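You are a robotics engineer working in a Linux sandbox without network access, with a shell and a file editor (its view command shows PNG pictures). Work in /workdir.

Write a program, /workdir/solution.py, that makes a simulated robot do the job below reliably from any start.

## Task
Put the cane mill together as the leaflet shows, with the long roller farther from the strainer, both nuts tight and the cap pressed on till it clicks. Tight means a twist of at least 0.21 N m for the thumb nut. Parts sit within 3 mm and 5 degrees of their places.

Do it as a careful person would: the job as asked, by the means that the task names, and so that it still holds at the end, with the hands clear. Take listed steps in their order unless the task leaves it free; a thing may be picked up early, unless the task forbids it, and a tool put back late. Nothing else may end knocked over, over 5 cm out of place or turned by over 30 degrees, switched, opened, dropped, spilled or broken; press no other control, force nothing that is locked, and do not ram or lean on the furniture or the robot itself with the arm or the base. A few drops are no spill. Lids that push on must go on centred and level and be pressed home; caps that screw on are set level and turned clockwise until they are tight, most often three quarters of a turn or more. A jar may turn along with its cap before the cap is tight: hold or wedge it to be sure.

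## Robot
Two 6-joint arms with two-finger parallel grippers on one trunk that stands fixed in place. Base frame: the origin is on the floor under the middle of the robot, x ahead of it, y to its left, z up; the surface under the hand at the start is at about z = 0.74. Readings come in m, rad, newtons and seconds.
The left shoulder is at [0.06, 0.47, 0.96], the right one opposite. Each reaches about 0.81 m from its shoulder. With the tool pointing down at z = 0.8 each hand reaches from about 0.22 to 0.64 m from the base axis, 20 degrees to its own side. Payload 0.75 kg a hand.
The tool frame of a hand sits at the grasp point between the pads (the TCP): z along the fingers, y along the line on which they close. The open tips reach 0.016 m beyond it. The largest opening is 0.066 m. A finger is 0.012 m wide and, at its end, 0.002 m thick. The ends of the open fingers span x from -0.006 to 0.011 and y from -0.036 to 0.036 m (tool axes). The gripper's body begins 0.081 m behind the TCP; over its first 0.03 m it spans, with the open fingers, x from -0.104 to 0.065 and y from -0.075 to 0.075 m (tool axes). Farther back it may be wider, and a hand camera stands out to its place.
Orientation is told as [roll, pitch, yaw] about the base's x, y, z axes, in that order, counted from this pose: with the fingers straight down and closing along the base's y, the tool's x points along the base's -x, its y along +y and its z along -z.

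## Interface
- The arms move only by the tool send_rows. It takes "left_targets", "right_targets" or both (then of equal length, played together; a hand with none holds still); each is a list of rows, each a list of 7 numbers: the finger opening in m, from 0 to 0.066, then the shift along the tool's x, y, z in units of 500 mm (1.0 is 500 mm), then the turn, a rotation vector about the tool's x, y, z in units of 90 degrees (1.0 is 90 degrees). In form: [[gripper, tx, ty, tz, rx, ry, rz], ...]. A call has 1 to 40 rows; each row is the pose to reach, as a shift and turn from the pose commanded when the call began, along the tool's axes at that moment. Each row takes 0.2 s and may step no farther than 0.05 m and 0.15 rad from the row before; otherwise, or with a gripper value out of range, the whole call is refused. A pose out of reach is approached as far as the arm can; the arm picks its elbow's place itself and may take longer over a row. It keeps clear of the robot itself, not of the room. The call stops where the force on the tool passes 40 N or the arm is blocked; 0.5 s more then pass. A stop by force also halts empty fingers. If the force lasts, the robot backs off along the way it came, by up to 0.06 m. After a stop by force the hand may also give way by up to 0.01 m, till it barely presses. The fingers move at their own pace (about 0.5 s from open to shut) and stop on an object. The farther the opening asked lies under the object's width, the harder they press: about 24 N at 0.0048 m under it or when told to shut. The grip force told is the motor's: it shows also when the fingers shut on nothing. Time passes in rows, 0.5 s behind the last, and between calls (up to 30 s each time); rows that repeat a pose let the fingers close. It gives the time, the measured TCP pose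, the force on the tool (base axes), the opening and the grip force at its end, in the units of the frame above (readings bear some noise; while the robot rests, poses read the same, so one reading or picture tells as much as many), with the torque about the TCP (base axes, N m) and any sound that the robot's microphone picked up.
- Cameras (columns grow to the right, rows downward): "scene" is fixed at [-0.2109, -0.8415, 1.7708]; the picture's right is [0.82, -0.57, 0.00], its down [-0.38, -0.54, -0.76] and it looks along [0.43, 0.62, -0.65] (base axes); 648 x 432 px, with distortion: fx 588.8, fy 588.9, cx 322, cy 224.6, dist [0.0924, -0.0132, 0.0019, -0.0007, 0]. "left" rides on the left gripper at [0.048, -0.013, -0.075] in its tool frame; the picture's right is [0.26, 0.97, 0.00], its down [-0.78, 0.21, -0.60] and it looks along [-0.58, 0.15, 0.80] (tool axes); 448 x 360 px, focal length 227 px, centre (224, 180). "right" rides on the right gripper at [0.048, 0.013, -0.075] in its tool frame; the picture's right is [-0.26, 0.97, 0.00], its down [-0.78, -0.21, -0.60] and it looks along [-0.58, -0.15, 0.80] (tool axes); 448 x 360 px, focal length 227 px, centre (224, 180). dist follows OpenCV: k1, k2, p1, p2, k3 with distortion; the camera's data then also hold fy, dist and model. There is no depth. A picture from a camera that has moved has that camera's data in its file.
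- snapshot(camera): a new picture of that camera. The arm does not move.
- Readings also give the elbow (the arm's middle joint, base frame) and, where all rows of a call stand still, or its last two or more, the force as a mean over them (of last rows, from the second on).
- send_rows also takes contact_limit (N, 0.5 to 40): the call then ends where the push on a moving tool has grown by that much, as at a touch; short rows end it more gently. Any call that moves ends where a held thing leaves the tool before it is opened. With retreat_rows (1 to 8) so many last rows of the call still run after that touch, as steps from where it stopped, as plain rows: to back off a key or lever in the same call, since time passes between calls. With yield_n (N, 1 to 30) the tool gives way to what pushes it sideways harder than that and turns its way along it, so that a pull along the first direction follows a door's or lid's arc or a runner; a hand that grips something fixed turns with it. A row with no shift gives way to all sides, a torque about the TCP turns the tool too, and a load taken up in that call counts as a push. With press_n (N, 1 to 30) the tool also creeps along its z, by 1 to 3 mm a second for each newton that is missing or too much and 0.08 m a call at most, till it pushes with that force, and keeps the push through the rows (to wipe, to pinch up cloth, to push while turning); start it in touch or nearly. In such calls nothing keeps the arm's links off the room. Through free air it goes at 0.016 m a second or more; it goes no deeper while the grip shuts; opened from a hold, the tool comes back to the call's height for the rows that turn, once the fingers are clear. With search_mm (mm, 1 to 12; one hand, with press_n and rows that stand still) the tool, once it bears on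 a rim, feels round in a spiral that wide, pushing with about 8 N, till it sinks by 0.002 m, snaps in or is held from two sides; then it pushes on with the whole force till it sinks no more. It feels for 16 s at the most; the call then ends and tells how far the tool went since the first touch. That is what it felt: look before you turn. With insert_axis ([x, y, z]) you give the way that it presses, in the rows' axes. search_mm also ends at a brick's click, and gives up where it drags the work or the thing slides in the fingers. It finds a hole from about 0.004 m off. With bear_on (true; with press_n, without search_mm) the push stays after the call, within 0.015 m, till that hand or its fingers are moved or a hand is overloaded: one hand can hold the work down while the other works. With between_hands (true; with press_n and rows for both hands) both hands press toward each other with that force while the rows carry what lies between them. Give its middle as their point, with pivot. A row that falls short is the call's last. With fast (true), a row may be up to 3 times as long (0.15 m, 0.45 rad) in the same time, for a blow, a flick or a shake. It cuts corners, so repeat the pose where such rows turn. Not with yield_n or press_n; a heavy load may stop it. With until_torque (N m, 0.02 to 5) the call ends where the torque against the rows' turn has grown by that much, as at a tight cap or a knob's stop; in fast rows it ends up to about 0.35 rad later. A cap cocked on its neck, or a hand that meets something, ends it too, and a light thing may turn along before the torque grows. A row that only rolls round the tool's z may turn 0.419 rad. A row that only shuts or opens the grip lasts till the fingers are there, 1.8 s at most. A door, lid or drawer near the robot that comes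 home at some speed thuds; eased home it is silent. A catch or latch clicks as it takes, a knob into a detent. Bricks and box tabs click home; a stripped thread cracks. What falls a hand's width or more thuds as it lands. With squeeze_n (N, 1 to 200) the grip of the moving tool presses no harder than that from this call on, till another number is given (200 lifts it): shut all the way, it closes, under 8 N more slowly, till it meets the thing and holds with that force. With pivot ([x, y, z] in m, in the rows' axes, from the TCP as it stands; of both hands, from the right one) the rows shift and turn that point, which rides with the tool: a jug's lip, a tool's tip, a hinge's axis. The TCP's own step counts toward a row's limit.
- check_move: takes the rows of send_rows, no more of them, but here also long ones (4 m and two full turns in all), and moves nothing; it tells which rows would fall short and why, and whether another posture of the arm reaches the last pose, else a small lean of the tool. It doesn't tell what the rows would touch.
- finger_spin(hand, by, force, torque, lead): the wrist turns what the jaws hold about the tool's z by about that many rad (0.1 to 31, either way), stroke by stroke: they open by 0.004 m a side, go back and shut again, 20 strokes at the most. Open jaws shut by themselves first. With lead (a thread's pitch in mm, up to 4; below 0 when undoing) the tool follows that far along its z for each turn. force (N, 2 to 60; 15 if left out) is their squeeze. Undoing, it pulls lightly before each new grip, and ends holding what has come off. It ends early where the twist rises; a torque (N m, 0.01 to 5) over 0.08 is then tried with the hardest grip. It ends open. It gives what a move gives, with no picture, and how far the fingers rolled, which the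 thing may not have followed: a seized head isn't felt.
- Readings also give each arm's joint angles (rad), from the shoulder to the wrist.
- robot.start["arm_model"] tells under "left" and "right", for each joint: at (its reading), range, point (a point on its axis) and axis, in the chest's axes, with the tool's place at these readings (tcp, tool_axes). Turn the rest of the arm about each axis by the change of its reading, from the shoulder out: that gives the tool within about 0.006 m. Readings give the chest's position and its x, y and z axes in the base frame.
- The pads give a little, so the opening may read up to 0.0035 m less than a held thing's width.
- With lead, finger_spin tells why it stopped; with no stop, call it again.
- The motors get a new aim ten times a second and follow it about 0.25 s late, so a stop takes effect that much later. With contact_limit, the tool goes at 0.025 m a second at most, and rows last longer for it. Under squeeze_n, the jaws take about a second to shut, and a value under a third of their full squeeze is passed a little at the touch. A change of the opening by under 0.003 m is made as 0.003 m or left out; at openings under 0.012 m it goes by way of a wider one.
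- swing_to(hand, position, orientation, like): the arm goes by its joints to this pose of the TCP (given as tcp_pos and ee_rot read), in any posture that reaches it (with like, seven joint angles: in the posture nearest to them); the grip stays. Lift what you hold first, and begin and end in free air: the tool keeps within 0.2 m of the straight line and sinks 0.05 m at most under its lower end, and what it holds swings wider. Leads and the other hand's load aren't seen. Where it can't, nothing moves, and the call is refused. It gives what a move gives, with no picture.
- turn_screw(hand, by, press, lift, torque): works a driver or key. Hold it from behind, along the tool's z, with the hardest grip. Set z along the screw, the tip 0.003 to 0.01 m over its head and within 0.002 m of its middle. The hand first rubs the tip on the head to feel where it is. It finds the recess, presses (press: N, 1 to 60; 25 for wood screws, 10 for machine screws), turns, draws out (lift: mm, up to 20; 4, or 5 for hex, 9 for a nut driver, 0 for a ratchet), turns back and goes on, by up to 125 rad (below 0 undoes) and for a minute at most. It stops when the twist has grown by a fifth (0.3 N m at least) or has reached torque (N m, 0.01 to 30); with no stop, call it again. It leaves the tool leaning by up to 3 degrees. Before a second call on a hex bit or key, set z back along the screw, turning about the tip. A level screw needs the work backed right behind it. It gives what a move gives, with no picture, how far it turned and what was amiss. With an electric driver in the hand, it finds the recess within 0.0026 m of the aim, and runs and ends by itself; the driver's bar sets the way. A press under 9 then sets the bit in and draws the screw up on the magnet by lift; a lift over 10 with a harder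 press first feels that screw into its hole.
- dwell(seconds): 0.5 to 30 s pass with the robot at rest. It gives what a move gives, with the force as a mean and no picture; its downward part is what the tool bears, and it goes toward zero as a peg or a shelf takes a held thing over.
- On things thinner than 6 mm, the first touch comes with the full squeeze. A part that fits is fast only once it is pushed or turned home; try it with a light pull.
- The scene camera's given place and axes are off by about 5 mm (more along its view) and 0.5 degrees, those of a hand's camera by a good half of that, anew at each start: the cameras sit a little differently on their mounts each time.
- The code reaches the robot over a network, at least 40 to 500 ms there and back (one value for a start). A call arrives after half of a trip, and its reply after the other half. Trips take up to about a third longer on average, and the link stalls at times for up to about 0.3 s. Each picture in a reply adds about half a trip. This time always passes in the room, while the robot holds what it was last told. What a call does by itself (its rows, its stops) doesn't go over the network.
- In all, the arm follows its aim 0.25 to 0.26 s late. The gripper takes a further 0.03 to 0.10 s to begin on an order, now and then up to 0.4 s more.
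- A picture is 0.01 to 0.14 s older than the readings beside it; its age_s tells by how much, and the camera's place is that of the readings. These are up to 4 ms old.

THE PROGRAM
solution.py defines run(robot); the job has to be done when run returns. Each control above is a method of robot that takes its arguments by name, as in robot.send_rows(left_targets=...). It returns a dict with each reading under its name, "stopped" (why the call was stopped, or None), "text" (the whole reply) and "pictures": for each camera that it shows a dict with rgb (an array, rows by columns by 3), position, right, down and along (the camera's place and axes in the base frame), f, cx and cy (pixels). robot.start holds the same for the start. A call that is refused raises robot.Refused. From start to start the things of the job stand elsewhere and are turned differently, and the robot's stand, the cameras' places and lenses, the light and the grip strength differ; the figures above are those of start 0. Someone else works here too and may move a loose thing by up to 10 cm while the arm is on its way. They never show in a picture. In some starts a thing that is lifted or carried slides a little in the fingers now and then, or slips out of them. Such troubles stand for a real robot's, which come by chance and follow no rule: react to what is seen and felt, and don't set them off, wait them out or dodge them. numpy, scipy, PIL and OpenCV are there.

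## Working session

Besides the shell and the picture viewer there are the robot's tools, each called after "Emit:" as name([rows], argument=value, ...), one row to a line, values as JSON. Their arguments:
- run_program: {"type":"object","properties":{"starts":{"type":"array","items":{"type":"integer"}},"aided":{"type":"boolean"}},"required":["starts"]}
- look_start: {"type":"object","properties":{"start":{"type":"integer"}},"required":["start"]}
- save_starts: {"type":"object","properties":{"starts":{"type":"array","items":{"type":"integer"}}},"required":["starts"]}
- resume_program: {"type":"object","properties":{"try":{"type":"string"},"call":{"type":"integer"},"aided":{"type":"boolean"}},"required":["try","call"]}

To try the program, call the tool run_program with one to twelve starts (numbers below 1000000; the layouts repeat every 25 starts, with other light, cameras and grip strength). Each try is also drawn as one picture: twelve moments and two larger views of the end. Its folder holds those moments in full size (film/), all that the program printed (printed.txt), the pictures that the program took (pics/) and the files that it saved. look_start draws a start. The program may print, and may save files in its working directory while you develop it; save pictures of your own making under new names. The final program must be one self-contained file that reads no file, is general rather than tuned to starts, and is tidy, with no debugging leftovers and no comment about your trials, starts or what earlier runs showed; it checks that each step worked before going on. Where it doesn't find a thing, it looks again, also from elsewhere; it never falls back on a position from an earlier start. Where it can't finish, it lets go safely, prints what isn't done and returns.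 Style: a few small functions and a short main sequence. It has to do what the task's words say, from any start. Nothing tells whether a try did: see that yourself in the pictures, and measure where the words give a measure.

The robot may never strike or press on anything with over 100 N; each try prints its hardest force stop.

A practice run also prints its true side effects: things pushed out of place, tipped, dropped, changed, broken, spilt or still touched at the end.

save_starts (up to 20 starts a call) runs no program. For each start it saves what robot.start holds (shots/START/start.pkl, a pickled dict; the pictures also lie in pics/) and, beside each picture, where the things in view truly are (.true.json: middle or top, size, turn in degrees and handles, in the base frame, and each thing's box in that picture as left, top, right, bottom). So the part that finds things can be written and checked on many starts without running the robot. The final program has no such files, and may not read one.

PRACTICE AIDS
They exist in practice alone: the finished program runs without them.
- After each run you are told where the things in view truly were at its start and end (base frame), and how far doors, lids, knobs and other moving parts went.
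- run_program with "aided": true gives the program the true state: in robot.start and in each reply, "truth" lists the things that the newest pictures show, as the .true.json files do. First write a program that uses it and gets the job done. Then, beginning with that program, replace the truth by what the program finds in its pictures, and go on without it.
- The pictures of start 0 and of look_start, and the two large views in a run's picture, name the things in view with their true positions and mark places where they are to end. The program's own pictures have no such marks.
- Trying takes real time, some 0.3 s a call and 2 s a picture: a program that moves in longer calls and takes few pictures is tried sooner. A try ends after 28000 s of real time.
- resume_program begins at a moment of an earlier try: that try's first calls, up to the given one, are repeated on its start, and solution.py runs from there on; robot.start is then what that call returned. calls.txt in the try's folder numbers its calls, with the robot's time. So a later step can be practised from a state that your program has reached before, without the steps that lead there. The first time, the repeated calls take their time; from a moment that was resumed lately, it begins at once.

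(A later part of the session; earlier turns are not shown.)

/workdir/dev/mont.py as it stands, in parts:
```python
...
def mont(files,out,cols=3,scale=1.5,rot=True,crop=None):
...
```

```bash
cd /workdir && cat src/f_arm.py src/g_plan.py src/h_calib.py
```

```text
# ---------------------------------------------------------------- moving an arm

OPEN = 0.066
PAD = np.array([3.5, 0, 11]) * MM
ROW_SHIFT, ROW_TURN, MOST_ROWS, SETTLING_ROWS = 0.049, 0.147, 40, 3
STIFFNESS = np.array([43, 265, 227, 10, 37, 10])


class Arm(Linkage):
    """Moves the tool to true poses, allowing for the slack that friction leaves in each joint."""

    def __init__(self, robot, side):
        super().__init__(robot.start, side)
        self.robot, self.opening = robot, OPEN
        self.read(robot.start)
        self.heading, self.wanted, self.aim = np.zeros(6), self.q, self.q

    def read(self, reply):
        self.reply, self.q = reply, self.angles(reply)
        self.width = reply[self.side + "_gripper_width"]

    @property
    def tool(self):
        return self.true_pose(self.q)

    def slack(self, q, heading):
        """How far the joints stay from their aim while they turn this way."""
        lever = self.loads(q)
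        middle = np.array([0, 0.044 * lever[1], 0.018 * lever[2], 0, 0.001, 0])
        return middle - heading * np.array([0.0018, 0.002 + 0.033 * lever[1], 0.0063, 0.0013, 0.0028, 0.0024])

    def steps(self, start, end, pace):
        """Joint angles from start to end, no more than a part of a row's length apart."""
        gap = difference(self.forward(end), self.forward(start))
        count = max(np.linalg.norm(gap[:3]) / ROW_SHIFT, np.linalg.norm(gap[3:]) / ROW_TURN, *np.abs(end - start) / 0.2) / pace
        count = int(count) + 1
        while True:
            angles = np.linspace(start, end, count + 1)
            poses = [self.forward(q) for q in angles]
            gaps = np.array([difference(a, b) for a, b in zip(poses, poses[1:])]).reshape(-1, 2, 3)
            if np.all(np.linalg.norm(gaps, axis=2) < [ROW_SHIFT, ROW_TURN]):
                return list(angles[1:])
            count += 1

    def send(self, aims, openings, **options):
        origin = inverse(self.forward(self.aim))
        shifts = [origin @ self.forward(aim) for aim in aims]
        rows = [[opening, *T[:3, 3] / 0.5, *rotvec(T) / (np.pi / 2)] for opening, T in zip(openings, shifts)]
        self.read(self.robot.send_rows(**{self.side + "_targets": np.array(rows, float).tolist()}, **options))
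        self.aim, self.opening = aims[-1], openings[-1]
        return self.reply["stopped"]

    def follow(self, path, opening=None, pace=0.8, free=True, **options):
        """Goes through joint readings. In free air, the readings at the end correct the aim."""
        aims, opening = [self.aim], self.opening if opening is None else opening
        for q in path:
            turn = q - self.wanted
            self.heading = np.where(np.abs(turn) > 0.0003, np.sign(turn), self.heading)
            taut = self.wanted - self.slack(self.wanted, self.heading)
            if np.abs(taut - aims[-1]).max() > 0.012:
                aims += self.steps(aims[-1], taut, 1.0)
            aims += self.steps(aims[-1], q - self.slack(q, self.heading), pace)
            self.wanted = q
        aims += aims[-1:] * SETTLING_ROWS
        for first in range(1, len(aims), MOST_ROWS):
            batch = aims[first:first + MOST_ROWS]
            stopped = self.send(batch, [opening] * len(batch), **options)
            if stopped:
                self.heading = np.zeros(6)
                break
        if free or stopped:
            self.wanted, self.aim = self.q, self.q - self.slack(self.q, self.heading)
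        return stopped

    def glide(self, T, opening=None, step=0.02, **options):
        """Goes straight to a true pose."""
        start = self.true_pose(self.wanted)
        gap = difference(T, start)
        count = 1 + int(max(np.linalg.norm(gap[:3]) / step, np.linalg.norm(gap[3:]) / 0.1))
        return self.follow([self.readings_for(moved(start, gap[:3] * t, gap[3:] * t)) for t in np.arange(1, count + 1) / count],
                           opening, **options)

    def with_elbow(self, elbow, T, point):
        """The readings that bring a point of the tool to its place in pose T, with the elbow at this angle."""
        q, others = self.wanted.copy(), [0, 1, 3, 4, 5]
        q[2], weights = elbow, np.array([1, 1, 1, 0.005, 0.005, 0.005])
        for _ in range(3):
            gap = difference(T @ pose(point), self.true_pose(q) @ pose(point))
            J = self.jacobian(q + self.misreading(q), point)
            q[others] += np.linalg.lstsq(J[:, others] * weights[:, None], gap * weights, rcond=None)[0]
        return q

    def nudge(self, T, point=PAD, opening=None, free=True):
        """A short, exact move of a point of the tool. The tool leans a little rather than let a big joint turn back."""
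        exact, still = self.readings_for(T), self.with_elbow(self.wanted[2], T, point)
        bend = exact[2] - self.wanted[2]
        share = 1.0 if bend * self.heading[2] > 0 else 0.0
        if still[1] > max(self.wanted[1], exact[1]):
            share = min(share, 0.6 * (still[1] - self.wanted[1]) / (still[1] - exact[1]))
        q = self.with_elbow(self.wanted[2] + share * bend, T, point)
        if np.linalg.norm(difference(T, self.true_pose(q))[3:]) > 0.03:
            return self.glide(T, opening, 0.004, free=free)
        count = 1 + int(np.linalg.norm(T[:3, 3] - self.true_pose(self.wanted)[:3, 3]) / 0.003)
        return self.follow(np.linspace(self.wanted, q, count + 1)[1:], opening, free=free)

    def lean(self, force, point=PAD):
        """Bears straight down with a point of the tool by straining each joint as that force would, and eases off."""
        strain = self.jacobian(self.q + self.misreading(self.q), point)[2] * -force / STIFFNESS
        heading = np.where(np.abs(strain) > 0.004, np.sign(strain), self.heading)
        rest = self.q - self.slack(self.q, heading)
        aims = self.steps(self.aim, rest, 1) + list(np.linspace(rest, rest + strain, 3 + int(force / 2.5))[1:])
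        aims += aims[-1:] * SETTLING_ROWS
        stopped = self.send(aims, [self.opening] * len(aims))
        pressed, reply = self.tool, self.reply
        self.aim = self.q if stopped else self.aim
        self.heading, rest = heading, self.q - self.slack(self.q, heading)
        aims = list(np.linspace(self.aim, rest, 5)[1:])
        self.send(aims, [self.opening] * len(aims))
        self.wanted = self.q
        return pressed, reply

    def grip(self, opening, rows=3):
        self.send([self.aim] * rows, [opening] * rows)

    def look(self):
        picture = self.robot.snapshot(camera=self.side)["pictures"][self.side]
        self.q = self.sharpened(self.q, camera_pose(picture) @ inverse(self.given_mount))
        view = View(picture, self.mount)
        view.mask = finger_mask(view, self.width)
        view.picture, view.q, view.camera = picture, self.q, self.tool @ self.mount
        return view


# ---------------------------------------------------------------- choosing grasps

HEADINGS = 24
LOW_TILTS, ALL_TILTS = (-30, -15, 0, 10, 20, 28, 35, 41), (-30, -15, 0, 10, 20, 28, 35, 41, 50, 60, 70, 80, 90)


class Grip:
    """A way to hold a part: where the fingertips end on it and its width there (mm), from which sides and how steeply."""

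    def __init__(self, tips, width, sides=range(HEADINGS), tilts=LOW_TILTS, cost=0.0):
        self.width, self.opening = width * MM, min(OPEN, (width + 12) * MM)
        tilt, heading = np.meshgrid(np.radians(tilts), np.array(sides) * 2 * np.pi / HEADINGS)
        self.tilts, self.tools = tilt.ravel(), np.tile(np.eye(4), (tilt.size, 1, 1))
        self.tools[:, :3, :3] = aimed(heading.ravel(), self.tilts)
        self.tools[:, :3, 3] = np.array(tips) * MM - self.tools[:, :3, :3] @ PAD
        self.tools = raised(self.tools, 0.005 * (np.cos(self.tilts) + np.abs(np.sin(self.tilts))))
        self.costs = cost + 0.2 * np.abs(self.tilts - 0.2)


ENDS, FLANKS = (6, 18), (0, 12)
ROLLER_GRIPS = [Grip((0, 0, 60), 46, tilts=ALL_TILTS), Grip((0, 0, 86), 14.6, tilts=ALL_TILTS, cost=0.15)]
GRIPS = {
    "bush": [Grip((0, 0, 8.5), 31.5)],
    "strainer": [Grip((0, 0, 27), 12, tilts=ALL_TILTS)],
    "long roller": ROLLER_GRIPS,
    "short roller": ROLLER_GRIPS,
    "guide": [Grip((15, 0, 66), 52, FLANKS, ALL_TILTS), Grip((15, 0, 72.5), 4, ENDS, ALL_TILTS, cost=0.2)],
    "bridge": [Grip((0, y, 1.5), 48, ENDS, cost=abs(y) / 150) for y in (0, -20, 20, -45, 45)],
    "nut": [Grip((0, 0, 5), 30)],
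    "gear": [Grip((0, 0, 11), 26)],
    "crank": [Grip((0, 0, 4), 26.6)],
    "cap": [Grip((0, 0, 4), 24)],
}
SYMMETRY = {"guide": 1, "bridge": 2, "gear": 4, "crank": 4}
RISE = {"bush": 20, "strainer": 22, "long roller": 26, "short roller": 26, "guide": 23, "bridge": 72,
        "nut": 22, "gear": 58, "crank": 36, "cap": 20}


def turns_of(kind, T):
    """The poses in which a part fits as well as in T."""
    count = SYMMETRY.get(kind, HEADINGS)
    return [T @ pose(yaw=2 * np.pi * k / count) for k in range(count)]


def merits(arm, terrain, tools, opening, rise):
    """How well the arm reaches each tool pose from above and keeps clear there: 1 is well, under 0 not at all."""
    merit = np.minimum(np.minimum(arm.ease(arm.backward(tools)), arm.ease(arm.backward(raised(tools, rise))) + 0.15), 1)
    near = np.flatnonzero(merit > 0)
    if len(near):
        merit[near] = np.minimum(merit[near], (terrain.clearance(tools[near], gripper_balls(opening)) - 0.001) / 0.008)
    return merit


@functools.cache
def fitting(kind, grip):
    """Which of a grip's tool poses keep clear of the part itself."""
    T = pose([0.5, 0, TABLE_Z + 0.2])
    return Terrain([SHAPES[kind].at(T)]).clearance(T @ grip.tools, gripper_balls(grip.opening)) > 0.002


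class Plan:
    def __init__(self, score, arm, grip, tool, goal):
        self.score, self.arm, self.grip, self.tool, self.goal = score, arm, grip, tool, goal


def grasp_merits(arm, terrain, kind, grip, poses, rise):
    """The merit of each of a grip's tool poses (columns) with the part in each of these poses (rows)."""
    tools = (np.array(poses)[:, None] @ grip.tools).reshape(-1, 4, 4)
    _, first, back = np.unique(np.round(tools[:, :3].reshape(-1, 12) + 1.23e-6, 4), axis=0, return_index=True, return_inverse=True)
    merit = merits(arm, terrain, tools[first], grip.opening, rise)[back].reshape(len(poses), -1)
    return np.where(fitting(kind, grip), merit, -1)


def plan_carry(arms, terrain, kind, start, goals, rise):
    """The best arm and grasp for taking a part from its start straight to one of the goals."""
    best = Plan(-1, None, None, None, None)
    for arm in arms:
        for grip in GRIPS[kind]:
            here = grasp_merits(arm, terrain, kind, grip, [start], 0.03)[0]
            if here.max() > 0:
                there = grasp_merits(arm, terrain, kind, grip, goals, rise)
                worst = np.minimum(here, there)
                scores = np.where(worst > 0, worst + 0.1 * (here + there) + 0.3 * np.exp(-grip.costs / 0.3) * np.minimum(1, 2 * worst), -1)
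                g, k = np.unravel_index(scores.argmax(), scores.shape)
                if scores[g, k] > best.score:
                    best = Plan(scores[g, k], arm, grip, grip.tools[k], goals[g])
                    best.info = here[k], there[g, k], np.degrees(grip.tilts[k])
    return best


# ---------------------------------------------------------------- learning the arms' errors

ERROR_SPREAD = np.r_[np.full(6, 0.04), np.full(4, 0.02)]
SIGHTING_SPREAD = np.array([0.0007] * 3 + [0.004] * 3)
MILL_MIDDLE = pose([0, 0, 0.06])


def finger_edges(opening):
    lines = np.array([[[8.6, 0.2, 16], [-1.2, 0.15, 16]], [[8.6, 1.2, 16], [14.9, 14.9, -15]],
                      [[-1.2, 0.15, 16], [-15.5, 4, -25]]]) * MM + [0, opening / 2, 0]
    lines = np.r_[lines, lines * [1, -1, 1]]
    return Shape(np.concatenate([lines, np.tile([UP, -UP], (len(lines), 1, 1))], 1))


def find_mount(arm, pictures):
    """Places the hand's camera by where it sees the open fingers."""
    views = [View(picture, arm.given_mount) for picture in pictures]
    T, found, _ = fit(finger_edges(OPEN), np.eye(4), views, [0.003] * 3 + [0.004] * 3, search=16, reaches=(8, 6, 4, 2))
    if found > 0.3:
        arm.mount = inverse(T) @ arm.given_mount


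def calibrate(arms, sightings, mill):
    """Sets the arms' errors so that their sightings (arm, readings, mill in the camera's frame) agree on the mill's pose."""
    prior = 1 / np.r_[ERROR_SPREAD, ERROR_SPREAD, 0.05, 0.05, 0.05] ** 2
    for tolerance in np.geomspace(60, 3, 7):
        H, g = np.diag(prior), -prior * np.r_[arms[0].errors, arms[1].errors, 0, 0, 0]
        for arm, q, seen in sightings:
            frames = arm.frames(q + arm.misreading(q))
            T = frames[-1] @ arm.mount @ seen @ MILL_MIDDLE
            axes = np.array([F[:3, :3] @ axis for F, axis in zip(frames, JOINT_AXES)])
            joints = np.c_[np.cross(axes, T[:3, 3] - np.array(frames)[:6, :3, 3]), axes].T
            J, first = np.zeros((6, 23)), 10 * arms.index(arm)
            J[:, first:first + 10] = np.c_[joints, (joints * arm.loads(q))[:, 1:5]]
            J[[0, 1, 5], [20, 21, 22]] = -1
            J, gap = J / SIGHTING_SPREAD[:, None], difference(mill @ MILL_MIDDLE, T) / SIGHTING_SPREAD
            weight = 1 / (1 + gap @ gap / tolerance ** 2)
            H, g = H + weight * J.T @ J, g + weight * J.T @ gap
        step = np.linalg.solve(H, g)
        arms[0].errors, arms[1].errors = arms[0].errors + step[:10], arms[1].errors + step[10:20]
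        mill = moved(mill, [*step[20:22], 0], UP * step[22])
    return mill
```

```bash
cd /workdir && cat dev/rec.py dev/world.py dev/cell1.py dev/x7.py dev/x9.py dev/src.py dev/mont.py dev/tplan.py dev/cal.py
```

```text
import pickle, time, traceback, os
np.set_printoptions(precision=1, suppress=True, linewidth=200)
class Recorder:
    def __init__(s, robot):
        s.robot, s.start, s.Refused = robot, robot.start, robot.Refused; s.first = 0
        s.log = [('start', {}, s.slim(robot.start))]; s.truth = robot.start.get('truth', []); s.last = robot.start; s.views = []
    @property
    def n(s): return s.first + len(s.log) - 1
    def slim(s, r):
        d = {a: b for a, b in r.items() if a != 'pictures'}
        d['pictures'] = {c: {a: b for a, b in p.items() if a != 'rgb'} for c, p in r['pictures'].items()}
        return d
    def __getattr__(s, n):
        def call(**k):
            r = getattr(s.robot, n)(**k)
            s.log.append((n, k, s.slim(r))); s.truth = r.get('truth', s.truth)
            if 'left_tcp_pos' in r: s.last = r
            return r
        return call
    def save(s):
        pickle.dump(s.log, open('log.pkl', 'wb')); pickle.dump(s.views, open('views.pkl', 'wb'))
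class Dump(pickle.Pickler):
    def persistent_id(s, o):
        if isinstance(o, Recorder): return ('robot',)
        if isinstance(o, type) and globals().get(o.__name__) is o: return ('class', o.__name__)
        if isinstance(o, Grip): return next(('grip', k, g.index(o)) for k, g in GRIPS.items() if o in g)
class Undump(pickle.Unpickler):
    def persistent_load(s, p): return ROBOT if p[0] == 'robot' else globals()[p[1]] if p[0] == 'class' else GRIPS[p[1]][p[2]]
def checkpoint(label, **state):
    Dump(open(f'ck_{ROBOT.n}.pkl', 'wb')).dump(state); P('#ck', label)
def resumed():
    if 'arm_model' in ROBOT.start and ROBOT.start.get('time_s', 1) == 0: return None
    d, n = open('/workdir/dev/resume.txt').read().split(); ROBOT.first = int(n)
    return Undump(open(f'/workdir/runs/{d}/ck_{n}.pkl', 'rb')).load()
def P(*a): print(ROBOT.n, *a)
def mm(d): return np.round(np.asarray(d) * 1e3, 1)
def run(robot):
    global ROBOT
    ROBOT = r = Recorder(robot); t = time.time(); c = time.process_time()
    try: experiment(r)
    except Exception: print(traceback.format_exc()[-900:])
    r.save(); print('calls', r.n, 'real s', round(time.time() - t), 'cpu', round(time.process_time() - c))
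NAMES={'bronze bush':'bush','juice strainer':'strainer','feed guide':'guide','long roller':'long roller','short roller':'short roller','mill gear':'gear','mill bridge':'bridge','mill crank':'crank','thumb nut':'nut','shaft cap':'cap'}
MIDDLE={'bush':(0,0,9.5),'strainer':(0,0,20),'guide':(2,0,40),'long roller':(0,0,77.5),'short roller':(0,0,63.7),'gear':(0,0,11),'bridge':(0,0,5),'crank':(52.5,0,29),'nut':(0,0,8),'cap':(0,0,8.5)}
def from_truth(T):
    parts=[];mill=None;others=[]
    for t in T:
        c=np.array(t['centre']); a=np.radians(t['yaw']); k=NAMES.get(t['name'])
        if 'base' in t['name']: mill=pose([c[0]+.018,c[1],TABLE_Z])
        elif k is None:
            s=np.array(t['size'])*500; others.append(block(-s[0],s[0],-s[1],s[1],-s[2],s[2]).at(pose(c,yaw=a)))
        else:
            R=rot(UP*(a+(np.pi/2 if k in('guide','bridge') else 0)))
            P=pose(c-R@np.array(MIDDLE[k])*MM,R)
            if t.get('tilt',0)<3: P[2,3]=TABLE_Z if abs(P[2,3]-TABLE_Z)<.003 else P[2,3]
            parts.append([k,P,t])
    return mill,parts,others
STEPS=[('bush',0,SEAT_Y,47.3),('bush',0,-SEAT_Y,47.3),('strainer',-46.5,-72.4,32),('long roller',0,SEAT_Y,49.3),('short roller',0,-SEAT_Y,49.3),('guide',-51.1,0,44),('bridge',0,0,137.1),
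 ('bush',0,SEAT_Y,136.3),('bush',0,-SEAT_Y,136.3),('nut',0,POST_Y,147.6),('nut',0,-POST_Y,147.6),('gear',0,SEAT_Y,155.3),('gear',0,-SEAT_Y,155.3),('crank',0,SEAT_Y,177.3),('cap',0,SEAT_Y,193)]
class Part:
    def __init__(self, kind, T): self.kind, self.pose, self.placed = kind, T, False
    @property
    def shape(self): return SHAPES[self.kind].at(self.pose)
def azimuth(arm, p): return np.arctan2(p[1] - arm.shoulder[1], p[0] - arm.shoulder[0])
def viewpoint(arm, target, distance, R):
    ray = unit(np.array([0, -0.3, 1]))
    return pose(target - R @ (arm.mount[:3, 3] + arm.mount[:3, :3] @ ray * distance), R)
def extra(r): return [l for l in r['text'].split('\n') if not l.startswith(('left_', 'right_', 'left joints', 'right joints', 'truth', 'chest', 'time', 'stops so'))]
class Cell:
    def __init__(s, robot):
        s.robot = robot; s.arms = [Arm(robot, h) for h in ('left', 'right')]; s.last = None
    def terrain(s, without=None):
        return Terrain([BASE.at(s.mill)] + s.others + [p.shape for p in s.parts if p is not without])
    def assembly(s, without=None):
        return sum((SHAPES[p.kind].at(inverse(s.mill) @ p.pose) for p in s.parts if p.placed and p is not without), BASE)
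    def travel(s, arm, T, terrain, load=None, opening=None):
        goal = arm.readings_for(T); balls = gripper_balls(arm.width if opening is None else opening)
        if load is not None:
            pts = edge_points(load, 1); pts = pts[::max(1, len(pts) // 200)]; balls = np.r_[balls, np.c_[pts, np.full(len(pts), 0.002)]]
        def cost(a, b):
            tools = np.array([arm.true_pose(q) for q in np.linspace(a, b, 2 + int(np.abs(a - b).max() / 0.06))])
            return np.sum(np.maximum(0.04 - terrain.clearance(tools, balls), 0) ** 2) * 1e4 + np.abs(a - b)[:3].max()
        up = np.array([0, -1.0, 0, 0, 0, 0]); lifts = (0, 0.1, 0.22, 0.4)
        first = [cost(arm.q, arm.q + a * up) for a in lifts]; last = [cost(goal + a * up, goal) for a in lifts]
        _, a, b = min((first[i] + last[j] + cost(arm.q + a * up, goal + b * up), a, b) for i, a in enumerate(lifts) for j, b in enumerate(lifts))
        st = arm.follow(([arm.q + a * up] if a else []) + ([goal + b * up] if b else []) + [goal], opening)
        if st: P('travel stopped', st); raise Setback('blocked')
    def glide(s, arm, T, opening=None, **k):
        st = arm.glide(T, opening, **k)
        if st: P('glide stopped', st)
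        return st
    def home(s, arm):
        s.travel(arm, pose([0.3, arm.shoulder[1] * 0.95, 1.08], aimed(0, 0.2)), s.terrain(), opening=OPEN)
    def use(s, arm):
        if s.last and s.last is not arm: s.home(s.last)
        s.last = arm
    def learn(s):
        views = []; ter = s.terrain(); target = apply(s.mill, [0, 0, 0.05])
        for arm in s.arms: s.home(arm)
        for arm in s.arms:
            mine = []
            for dist, head, tilt, spin in ((.42, 0, .3, 0), (.3, .7, .25, .5), (.27, 0, .3, 1.0), (.26, 0, .45, 0), (.27, 0, .3, -1.0), (.3, -.7, .25, -.5), (.36, 0, .6, 0)):
                for extra in (0, .1, .2, .3, .4):
                    T = viewpoint(arm, target, dist, aimed(azimuth(arm, target) + head, tilt + extra) @ rot(UP * spin))
                    T = raised(T, max(0, .97 - T[2, 3]))
                    if arm.ease(arm.backward(T)) > .4: break
                else: P('no view'); continue
                s.travel(arm, T, ter); mine.append(arm.look())
            find_mount(arm, [v.picture for v in mine]); views += [(arm, v) for v in mine]; s.home(arm)
        for rd in range(3):
            S = []; F = []
            for arm, v in views:
                v.camera = arm.true_pose(v.q) @ arm.mount
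                if rd == 0:
                    tries = [fit(BASE, moved(s.mill, turn=v.camera[:3, 2] * a), [v], [.015] * 3 + [.04] * 3, search=28, reaches=(8, 6, 4, 2)) for a in (-.06, 0, .06)]
                    T, f, c = max(tries, key=lambda t: t[1])
                else: T, f, c = fit(BASE, s.mill, [v], [.005] * 3 + [.015] * 3, reaches=(5, 3, 2))
                S.append((arm, v.q, inverse(v.camera) @ T)); F.append(f)
            s.mill = calibrate(s.arms, S, s.mill)
        r = np.array([difference(a.true_pose(q) @ a.mount @ z @ MILL_MIDDLE, s.mill @ MILL_MIDDLE) for a, q, z in S])
        P('mill', mm(s.mill[:2, 3]), mm(yaw_of(s.mill)), 'res', mm(r.std(0)), 'found', np.round(np.mean(F), 2))
        s.sightings = S
    def note(s, what, arm, v, kind, T, f):
        s.robot.views.append(dict(what=what, call=s.robot.n, side=arm.side, q=v.q, camera=v.camera, mount=arm.mount, errors=arm.errors, width=arm.width, kind=kind, T=T, f=f, picture=v.picture, mask=v.mask,
                                  placed=[(p.kind, inverse(s.mill) @ p.pose) for p in s.parts if p.placed]))
    def see(s, arm, part, doubt, search):
        v = arm.look(); oth = sum((p.shape for p in s.parts if p is not part and np.linalg.norm(p.pose[:3, 3] - part.pose[:3, 3]) < .2), BASE.at(s.mill))
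        T, f, c = fit(SHAPES[part.kind], part.pose, [v], doubt, oth, search=search, reaches=(6, 4, 3, 2))
        P(' see', mm(difference(T, part.pose)), 'f %.2f' % f, c); s.note('table', arm, v, part.kind, T, f); part.pose = T
    def take(s, part, plan):
        arm = plan.arm; R = part.pose[:3, :3]; tool0 = part.pose @ plan.tool; s.use(arm)
        def tool():
            T = pose(part.pose[:3, 3], R if part.kind not in SYMMETRY else rot(UP * yaw_of(part.pose @ inverse(pose(rotation=R)))) @ R)
            return T @ plan.tool
        top = edge_points(part.shape)[:, 2].max(); h = max(.045, top + .03 - tool0[2, 3])
        while arm.ease(arm.backward(raised(tool0, h))) < .1 and h > .03: h -= .01
        s.travel(arm, raised(tool0, h), s.terrain(), opening=OPEN)
        s.see(arm, part, [.01, .01, .004, .008, .008, .08], 30)
        if s.glide(arm, raised(tool(), .012), plan.grip.opening): raise Setback('hit')
        s.see(arm, part, [.003, .003, .003, .008, .008, .03], 6)
        if arm.nudge(tool()): raise Setback('hit')
        e = difference(arm.tool, tool()); arm.grip(0, 4); held = inverse(arm.tool) @ part.pose
        P(' grasp err', mm(e), 'width', mm(arm.width))
        s.glide(arm, raised(arm.tool, .03))
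        s.held = held; s.in_hand(arm, part, arm.look(), [.002, .0015, .002, .02, .04, .02])
    def in_hand(s, arm, part, v, doubt, quiet=False):
        cam = v.camera; v.camera = arm.mount
        T, f, c = fit(SHAPES[part.kind], s.held, [v], doubt, search=5, reaches=(4, 3, 2)); d = difference(T, s.held)
        if not quiet or np.abs(d[:3]).max() > .001 or np.abs(d[3:]).max() > .02: P(' hand', mm(d), 'f %.2f' % f, c, 'w', mm(arm.width))
        s.note('hand', arm, v, part.kind, T, f); v.camera = cam; s.held = T
    def truth(s, part, near):
        T = [t for t in s.robot.truth if NAMES.get(t['name']) == part.kind]
        if T:
            t = min(T, key=lambda t: np.linalg.norm(t['centre'] - near[:3, 3])); P('  TRUTH', t['centre'], t['yaw'], t.get('tilt'), t['foot_top_z'])
    def target(s, part, plan, h):
        G = s.seen @ inverse(s.mill) @ plan.goal
        if part.kind not in SYMMETRY: G = G @ pose(yaw=yaw_of(inverse(G) @ plan.goal @ plan.tool @ s.held))
        return raised(G @ inverse(s.held), h)
    def error(s, part, plan): return difference(plan.arm.tool @ s.held, s.target(part, plan, 0) @ s.held)
    def measure(s, part, plan, search=0, tag=''):
        arm = plan.arm; v = arm.look(); s.in_hand(arm, part, v, [.001, .001, .001, .015, .03, .015], True)
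        s.seen, f, c = fit(s.assembly(), s.seen, [v], [.003] * 3 + [.008] * 3, SHAPES[part.kind].at(arm.tool @ s.held), search=search, reaches=(4, 3, 2))
        s.note('mill', arm, v, 'base', s.seen, f); e = s.error(part, plan)
        P(' mill', mm(difference(s.seen, s.mill))[:3], 'f %.2f' % f, 'ERR', mm(e), tag); return e
    def hover(s, part, plan, entry):
        arm = plan.arm; s.seen = s.mill; h = entry + .04
        while arm.ease(arm.backward(s.target(part, plan, h))) < .1 and h > entry + .016: h -= .004
        s.travel(arm, s.target(part, plan, h), s.terrain(part), SHAPES[part.kind].at(s.held))
        s.glide(arm, s.target(part, plan, entry + .015)); e = s.measure(part, plan, 5)
        arm.nudge(s.target(part, plan, min(e[2] - .002, entry + .01)), s.held[:3, 3]); e = s.measure(part, plan); log = []
        for i in range(10):
            off = np.linalg.norm(e[:2])
            if off < .0006 and e[2] < entry + .005: break
            h = e[2] - np.clip((e[2] - entry - .002) / 2.5, .0005, .003) if e[2] > entry + .0005 else entry + .008
            arm.nudge(s.target(part, plan, h), s.held[:3, 3]); e = s.error(part, plan); log.append(mm(e[:3]).tolist())
        P(' servo', log)
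    def lower(s, part, plan, heights, shift=lambda h: (0, 0, 0)):
        arm = plan.arm; log = []; arm.wanted = arm.q
        for h in heights:
            arm.nudge(moved(s.target(part, plan, h * MM), shift(h)), s.held[:3, 3], free=False); e = s.error(part, plan); log.append((h, mm(e[:3]).tolist()))
            if e[2] > (h + 3) * MM: break
        P(' lower', log, arm.reply[arm.side + '_wrist_force']); return e[2] <= (h + 3) * MM
    def push(s, part, plan, top, width, forces):
        arm = plan.arm; G = s.seen @ inverse(s.mill) @ part.pose; R = arm.tool[:3, :3]
        corners = np.array([[8.6, 0, 16], [-1.2, 0, 16]]) * MM; z = corners @ R[2]; w = np.exp(-(z - z.min()) / .001); tip = w @ corners / w.sum()
        T = pose(apply(G, [0, 0, top * MM]) - R @ tip, R); err = lambda A: mm(apply(A, tip) - apply(T, tip))
        s.glide(arm, raised(T, .018)); arm.nudge(raised(T, .011), tip, width * MM); arm.nudge(raised(T, .007), tip); P(' over', err(arm.tool)); arm.nudge(raised(T, .002), tip)
        P(' touch', err(arm.tool)); arm.look(); s.truth(part, plan.goal)
        for f in forces:
            A, r = arm.lean(f, tip); P(' lean', f, err(A), r.get(arm.side + '_mean force'), 'after', err(arm.tool), extra(r)); arm.look(); s.truth(part, plan.goal)
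    def press(s, arm, rows=10, **k):
        t0 = arm.reply['time_s']; A = arm.tool; st = arm.send([arm.aim] * rows, [arm.opening] * rows, insert_axis=(arm.tool[:3, :3].T @ -UP).tolist(), **k)
        r = arm.reply
        P(' press', k, 'dt %.1f' % (r['time_s'] - t0), 'went', mm(difference(arm.tool, A)), r[arm.side + '_wrist_force'], 'w', mm(arm.width), extra(r))
        arm.heading = np.sign(arm.readings_for(raised(arm.tool, -.002)) - arm.readings_for(arm.tool)); arm.wanted = arm.q; arm.aim = arm.q - arm.slack(arm.q, arm.heading)
    def release(s, part, plan):
        arm = plan.arm; part.pose = s.mill @ inverse(s.seen) @ s.target(part, plan, 0) @ s.held; part.placed = True
        arm.grip(plan.grip.opening - .002); arm.wanted = arm.q; arm.aim = arm.q - arm.slack(arm.q, arm.heading)
    def inspect(s, part, plan, up=.045):
        arm = plan.arm; s.glide(arm, raised(arm.tool, up), max(arm.opening, .03)); asm = s.assembly(part)
        v = arm.look(); T, f, c = fit(asm, s.seen, [v], [.003] * 3 + [.008] * 3, part.shape, search=5, reaches=(4, 3, 2)); G = T @ inverse(s.mill) @ part.pose
        s.note('mill', arm, v, 'base', T, f)
        T2, f2, c2 = fit(SHAPES[part.kind], G, [v], [.0007, .0007, .004, .03, .03, .1], asm.at(T), search=6); s.note('placed', arm, v, part.kind, T2, f2)
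        P(' placed', mm(difference(T2, G)), 'f %.2f %.2f' % (f, f2)); s.truth(part, plan.goal)
        part.pose = part.pose @ pose(yaw=yaw_of(inverse(G) @ T2))
    def choose(s, i, yaw=0):
        k, x, y, z = STEPS[i]; G = s.mill @ pose(np.array([x, y, z]) * MM, yaw=yaw); rise = (ENTRY[i] + 12) * MM
        plan, part = max(((plan_carry(s.arms, s.terrain(p), k, p.pose, turns_of(k, G), rise), p) for p in s.parts if p.kind == k and not p.placed), key=lambda t: t[0].score)
        P('=====', i, k, plan.arm.side, np.round(plan.info, 2), 'w', plan.grip.width); return part, plan, ENTRY[i] * MM
ENTRY = [11, 11, 12, 17, 17, 15, 67, 68, 41, 14, 14, 49, 22, 27, 12]
def begin(robot):
    c = Cell(robot); c.mill, parts, c.others = from_truth(robot.start['truth']); c.parts = [Part(k, T) for k, T, _ in parts]
    c.others.append(block(-36, 36, -85, 85, 0, 24).at(c.mill @ pose([.06, .275, 0]))); c.learn(); return c
def experiment(robot):
    st = resumed(); c, first = (st['c'], st['i']) if st else (begin(robot), 0)
    for i in range(first, 7):
        checkpoint('step', c=c, i=i)
        part, plan, entry = c.choose(i); c.take(part, plan); c.hover(part, plan, entry); arm = plan.arm; k = part.kind
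        checkpoint('hover', c=c, i=i, part=part, plan=plan)
        hs = dict(bush=[8, 4], strainer=[7, 2], guide=[12, 8, 2], bridge=[60, 50, 40, 32, 27, 23, 19, 12, 3]).get(k, [14, 11, 7, 2])
        ok = c.lower(part, plan, hs); e = c.measure(part, plan); c.truth(part, plan.goal)
        if not ok: checkpoint('stuck', c=c, i=i, part=part, plan=plan)
        if not ok and k not in ('bush', 'guide'): return
        c.release(part, plan)
        if k == 'bush': c.push(part, plan, 19, 22, 20)
        c.inspect(part, plan, .035 if 'roller' not in k else .1)
    checkpoint('step', c=c, i=7)
def experiment(robot):
    st = resumed(); c, part, plan = st['c'], st['part'], st['plan']; arm = plan.arm
    ok = c.lower(part, plan, [8, 5]); e = c.measure(part, plan); c.truth(part, plan.goal); c.release(part, plan)
    c.push(part, plan, 19, 22, (5, 10, 16, 24)); c.inspect(part, plan)
import glob,sys,pickle,time,json
sys.path.insert(0,'/workdir/dev')
for f in sorted(glob.glob('/workdir/src/*.py')): exec(compile(open(f).read(),f,'exec'))
np.set_printoptions(precision=2,suppress=True,linewidth=200)
import sys,glob
from PIL import Image,ImageDraw
def mont(files,out,cols=3,scale=1.5,rot=True,crop=None):
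    ims=[]
    for p in files:
        a=Image.open(p).convert('RGB')
        if crop: a=a.crop(crop)
        if rot and 'scene' not in p: a=a.rotate(180)
        a=a.resize((int(a.width*scale),int(a.height*scale)),Image.BICUBIC)
        ImageDraw.Draw(a).text((3,3),p.split('/')[-1],fill=(255,0,255)); ims.append(a)
    w=max(a.width for a in ims);h=max(a.height for a in ims)
    im=Image.new('RGB',(w*cols,h*((len(ims)+cols-1)//cols)))
    for i,a in enumerate(ims): im.paste(a,((i%cols)*w,(i//cols)*h))
    im.save(out)
if __name__=='__main__':
    d=glob.glob(f'runs/{sys.argv[1]}*')[0]; cols=int(sys.argv[2]); sc=float(sys.argv[3])
    fs=[f for a in sys.argv[4:] for f in sorted(glob.glob(f'{d}/pics/{a}*.png'))]
    mont(fs,'v/a.png',cols,sc)
exec(open('/workdir/dev/src.py').read()); exec(open('/workdir/dev/world.py').read())
from layouts import layout
for s in map(int,sys.argv[1:]):
    st=pickle.load(open(f'/workdir/shots/{s}/start.pkl','rb')); arms=[Linkage(st,h) for h in('left','right')]
    mill,parts,others=from_truth(layout(s)); t=time.time()
    if mill is None: mill=pose([.52,0,TABLE_Z])
    if not any(o.edges[:,0,1].mean()>mill[1,3]+.1 for o in others): others.append(block(-36,36,-85,85,0,24).at(mill@pose([.06,.275,0])))
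    done=[]; out=[]
    for k,x,y,z in STEPS:
        G=mill@pose(np.array([x,y,z])*MM); best=None
        for p in parts:
            if p[0]==k:
                ter=Terrain([BASE.at(mill)]+others+done+[SHAPES[u[0]].at(u[1]) for u in parts if u is not p and u[2]['tilt']<3])
                pl=plan_carry(arms,ter,k,p[1],turns_of(k,G),(RISE[k] if not(k=='bush' and z>100) else 78)*MM)
                if best is None or pl.score>best[0].score: best=pl,p
        if best is None: out.append(k[:3]+':?'); done.append(SHAPES[k].at(G)); continue
        pl,p=best; parts=[u for u in parts if u is not p]; done.append(SHAPES[k].at(pl.goal if pl.arm else G))
        out.append(k[:3]+(':LY' if p[2]['tilt']>3 else ':XX' if pl.arm is None else ':%s%d/%.0f,%.0f'%(pl.arm.side[0],pl.info[2],pl.info[0]*9,pl.info[1]*9)))
    print(s,' '.join(out),'%.0fs'%(time.time()-t))
import sys,json,glob,pickle,time
sys.path.insert(0,'/workdir/dev')
for f in ['a_geom','b_shape','d_fit']: exec(open(f'/workdir/src/{f}.py').read())
from scipy.optimize import least_squares
np.set_printoptions(precision=2,suppress=True,linewidth=200)
def camT(p): return pose(p['position'],Rotation.from_matrix(np.array([p['right'],p['down'],p['along']]).T).as_matrix())
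def load(f,openmask=True):
    p=json.load(open(f[:-4]+'.json')); p['rgb']=cv2.imread(f)[...,::-1].copy()
    m=np.zeros(p['rgb'].shape[:2],np.uint8)
    if 'scene' not in f and openmask:
        polys=[np.array([[0,110],[155,108],[156,140],[45,360],[0,360]]),np.array([[448,222],[300,142],[280,168],[312,360],[448,360]])]
        if 'right' in f: polys=[np.c_[447-q[:,0],q[:,1]] for q in polys]
        cv2.fillPoly(m,polys,1)
    v=View(p,camT(p),m>0); v.file=f; return v
def draw(v,shapes,scale=2,crop=None,others=None,gam=1):
    a=cv2.resize((255*(v.rgb[...,::-1]/255.)**gam).astype(np.uint8),None,fx=scale,fy=scale,interpolation=cv2.INTER_CUBIC); U=[]
    for s in shapes:
        P,_,_=outline(s,v,others,spacing=2); u=(v.project(P)+.5)*scale-.5; U.append(u)
        for x,y in u: cv2.circle(a,(int(x*16),int(y*16)),12,(255,0,255),-1,cv2.LINE_AA,4)
    if crop:
        U=np.concatenate(U); c=((U.min(0)+U.max(0))/2) if len(U) else np.array([0,0]); a=cv2.getRectSubPix(a,(crop,crop),(int(c[0]),int(c[1])))
    a=a[::-1,::-1].copy() if 'scene' not in getattr(v,'file','') else a
    cv2.putText(a,getattr(v,'file','')[-13:-4],(3,12),0,.4,(0,0,255)); return a
def sheet(ims,cols,out='/workdir/v/a.png'):
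    h=max(a.shape[0] for a in ims);w=max(a.shape[1] for a in ims)
    S=np.zeros((h*((len(ims)+cols-1)//cols),w*cols,3),np.uint8)
    for i,a in enumerate(ims): S[i//cols*h:i//cols*h+a.shape[0],i%cols*w:i%cols*w+a.shape[1]]=a
    cv2.imwrite(out,S)
def shapefit(make,P,free,items,doubt,rounds=3,reach=2):
    """items: list of [view,T,guess]"""
    doubt=np.array(doubt)
    for rd in range(rounds):
        S=make(**P); dS=[(make(**{**P,k:P[k]+.05}).edges-S.edges)/.05 for k in free]
        H=np.eye(len(free))*1.0; g=np.zeros(len(free)); Q=[]
        for it in items:
            v,T,G=it; T,f,c=fit(S,T,[v],doubt,reaches=(reach+1,reach)); it[1]=T; Q.append(f)
            ST=S.at(T); pts,n,e=outline(ST,v,spacing=2)
            if len(pts)<10: continue
            pl,w=edge_peaks(v,v.project(pts),n,reach); lk=w*np.exp(-.5*(pl/(.5*reach))**2); b=lk.argmax(1); i=np.arange(len(b)); r=pl[i,b]; w=lk[i,b]
            J=np.einsum('ni,nij->nj',n,pixel_jacobian(v,pts,T[:3,3]))
            t=(np.linalg.norm(pts-ST.edges[e,0],axis=1)/np.linalg.norm(ST.edges[e,1]-ST.edges[e,0],axis=1))[:,None]
            K=np.array([np.sum(J[:,:3]*((d[e,0]*(1-t)+d[e,1]*t)@T[:3,:3].T),1) for d in dS]).T
            Pr=np.diag(1/doubt**2)*2; A=J.T*w@J+Pr; B=J.T*w@K; gj=J.T*w@r+Pr@difference(G,T)
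            H+=K.T*w@K-B.T@np.linalg.solve(A,B); g+=K.T*w@r-B.T@np.linalg.solve(A,gj)
        d=np.linalg.solve(H,g)
        for k,x in zip(free,d): P[k]=round(float(P[k]+1.3*x),2)
    print(P,'found',np.round(np.mean(Q),3))
    return P
```

View /workdir/start0/pics/000_scene.png

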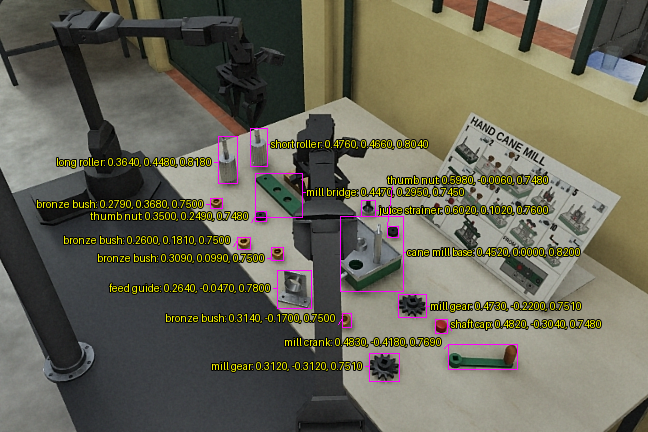

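```bash
cd /workdir && cat runs/013_start0/printed.txt; ls runs/013_start0/pics | grep png; python dev/mont.py 013 3 1 '0[5-9]' ; ls v
```

```text
47  lower [(8, [1.0, 2.3, 12.6])] [-2.0, -1.9, 2.1]
48  mill [0.5 0.5 1.6] f 0.76 ERR [ 1.5  2.2 12.3 12.1  1.8 -1.8] 
48   TRUTH [0.471, 0.029, 0.81] 5.0 2 [0.8, 0.82]
52  over [-0.4  0.3  7.3]
53  touch [0.5 0.3 5.4]
54   TRUTH [0.47, 0.027, 0.801] 3.0 0 [0.792, 0.811]
56  lean 5 [-0.1 -1.4  2.5] [-1.99, -1.22, 9.61] after [-0.1 -1.2  1.6] []
57   TRUTH [0.47, 0.027, 0.798] 3.0 6 [0.787, 0.81]
59  lean 10 [-1.9 -3.4  1.3] [2.8, 4.89, 15.02] after [-1.7 -3.5  1.2] []
60   TRUTH [0.47, 0.026, 0.798] 3.0 5 [0.787, 0.809]
62  lean 16 [-2.3 -4.3  1.2] [8.87, 13.45, 21.05] after [-2.6 -4.8  0.9] []
63   TRUTH [0.47, 0.026, 0.798] 3.0 5 [0.787, 0.809]
65  lean 24 [-4.1 -6.6  0.9] [5.56, 9.5, 26.55] after [-4.  -7.1  0.8] []
66   TRUTH [0.47, 0.026, 0.798] 3.0 4 [0.787, 0.809]
68  placed [ -0.7  -1.1   2.8  66.3 -46.  -21.2] f 0.76 0.76
68   TRUTH [0.47, 0.026, 0.798] 3.0 4 [0.787, 0.809]
calls 68 real s 37 cpu 0
062_right.png
070_right.png
074_right.png
077_right.png
081_right.png
085_right.png
087_right.png
a.png
b.png
c.png
d.png
lay.png
m0.png
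m1.png
m2.png
s0.png
```

```bash
cd /workdir && python -c "
import sys,glob;sys.path.insert(0,'dev')
from mont import mont
mont(sorted(glob.glob('runs/013_start0/pics/*.png'))[1:],'v/a.png',3,2.6,crop=(144,90,304,230))
"
```

```text
(no output)
```

View /workdir/v/a.png

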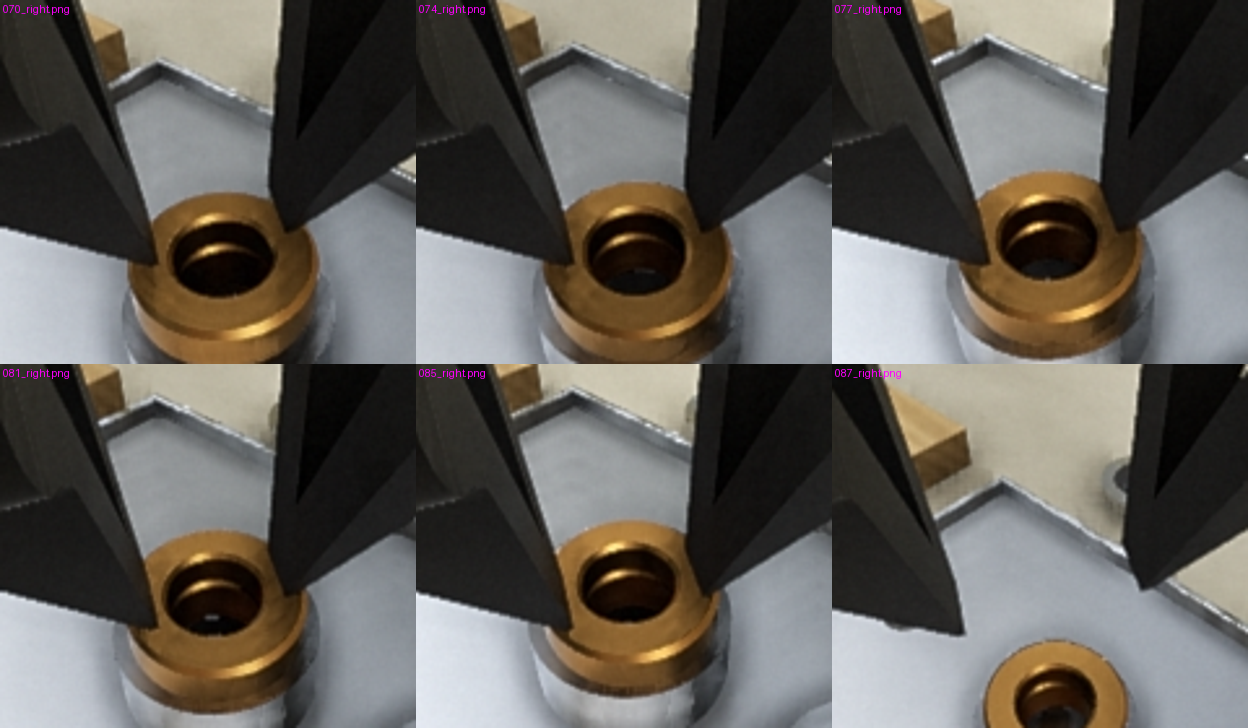

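```bash
cd /workdir && cat dev/fine.py dev/stiff.py; python dev/fine.py 013_start0 2>&1 | head -40
```

```text
exec(open('/workdir/dev/src.py').read())
def series(run,start,h):
    L=pickle.load(open(f'/workdir/runs/{run}_start{start}/log.pkl','rb')); st=pickle.load(open(f'/workdir/shots/{start}/start.pkl','rb'))
    K=Linkage(st,h); C=tool_pose(st,h); out=[]; valid=True
    for i,(n,k,r) in enumerate(L):
        if n=='send_rows' and h+'_targets' in k:
            rows=np.array(k[h+'_targets']); Ts=[C@pose(x[1:4]*.5,rot(x[4:]*np.pi/2)) for x in rows]
            special=bool(r['stopped']) or 'press_n' in k
            out.append(dict(i=i,cmd=K.backward(np.array(Ts)),q=K.angles(r),special=special,F=np.array(r[h+'_wrist_force']),valid=valid)); C=Ts[-1]
            if special: valid=False; C=tool_pose(r,h)
        elif n=='snapshot' and k['camera']==h and out:
            out[-1]['qs']=K.backward(camera_pose(r['pictures'][h])@inverse(K.given_mount))
    return K,out
if __name__=='__main__':
    np.set_printoptions(precision=1,linewidth=220)
    K,o=series(sys.argv[1],int(sys.argv[2]),sys.argv[3])
    for a,b in zip(o,o[1:]):
        if int(sys.argv[4])<=b['i']<=int(sys.argv[5]):
            q=b.get('qs',b['q']); q0=a.get('qs',a['q']); f=lambda v:' '.join('%6.1f'%np.clip(1e3*x,-999,999) for x in v)
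            print('%3d%s'%(b['i'],'*' if b['special'] else ' '),'dc',f(b['cmd'][-1]-a['cmd'][-1]),'| dq',f(q-q0),'| e',f(q-b['cmd'][-1]),'| creep %.1f'%(1e3*np.abs(q-b['q']).max()))
from fine import *
np.set_printoptions(precision=2,linewidth=220)
def jac(K,q):
    F=K.frames(q); ax=np.array([f[:3,:3]@a for f,a in zip(F,JOINT_AXES)]); return np.c_[np.cross(ax,F[-1][:3,3]-np.array(F)[:6,:3,3]),ax].T
for s in (0,1):
  for h in('left','right'):
    K,o=series('010',s,h); L=pickle.load(open(f'/workdir/runs/010_start{s}/log.pkl','rb'))
    seg=o[1:56]; E=np.array([b['q']-b['cmd'][-1] for b in seg]); E-=E.mean(0)
    W=np.array([np.r_[L[b['i']][2].get(h+'_mean force',L[b['i']][2][h+'_wrist_force']),L[b['i']][2][h+'_wrist_torque']] for b in seg]); W-=W.mean(0)
    J=jac(K,seg[20]['q']); a=seg[20]['q'][0]; R=rot(UP*a); W=np.c_[W[:,:3]@R,W[:,3:]@R]; J=np.r_[R.T@J[:3],R.T@J[3:]]
    B=np.linalg.lstsq(E,W,rcond=None)[0]
    print(s,h,'std',W.std(0),'res',(W-E@B).std(0)); print(B.T[:3].round(0).tolist()); 
    if s==0 and h=='left': print(J[:3]); print('pinv',np.linalg.pinv(J[:3].T)); print('inv3',np.linalg.inv(J[:3,:3].T)); print('inv6',np.linalg.inv(J.T)[:3])
K,o=series('007',0,'right'); L=pickle.load(open(f'/workdir/runs/007_start0/log.pkl','rb'))
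for b in o:
    if 30<=b['i']<=37:
        R=rot(UP*b['q'][0]); print(b['i'],1e3*(b['q']-b['cmd'][-1]),b['F']@R,np.array(L[b['i']][2]['right_wrist_torque'])@R,b['special'],(R.T@jac(K,b['q'])[:3])[[0,2]][:,[1,2,4]].ravel())
Traceback (most recent call last):
  File "/workdir/dev/fine.py", line 16, in <module>
    K,o=series(sys.argv[1],int(sys.argv[2]),sys.argv[3])
                               ~~~~~~~~^^^
IndexError: list index out of range
```

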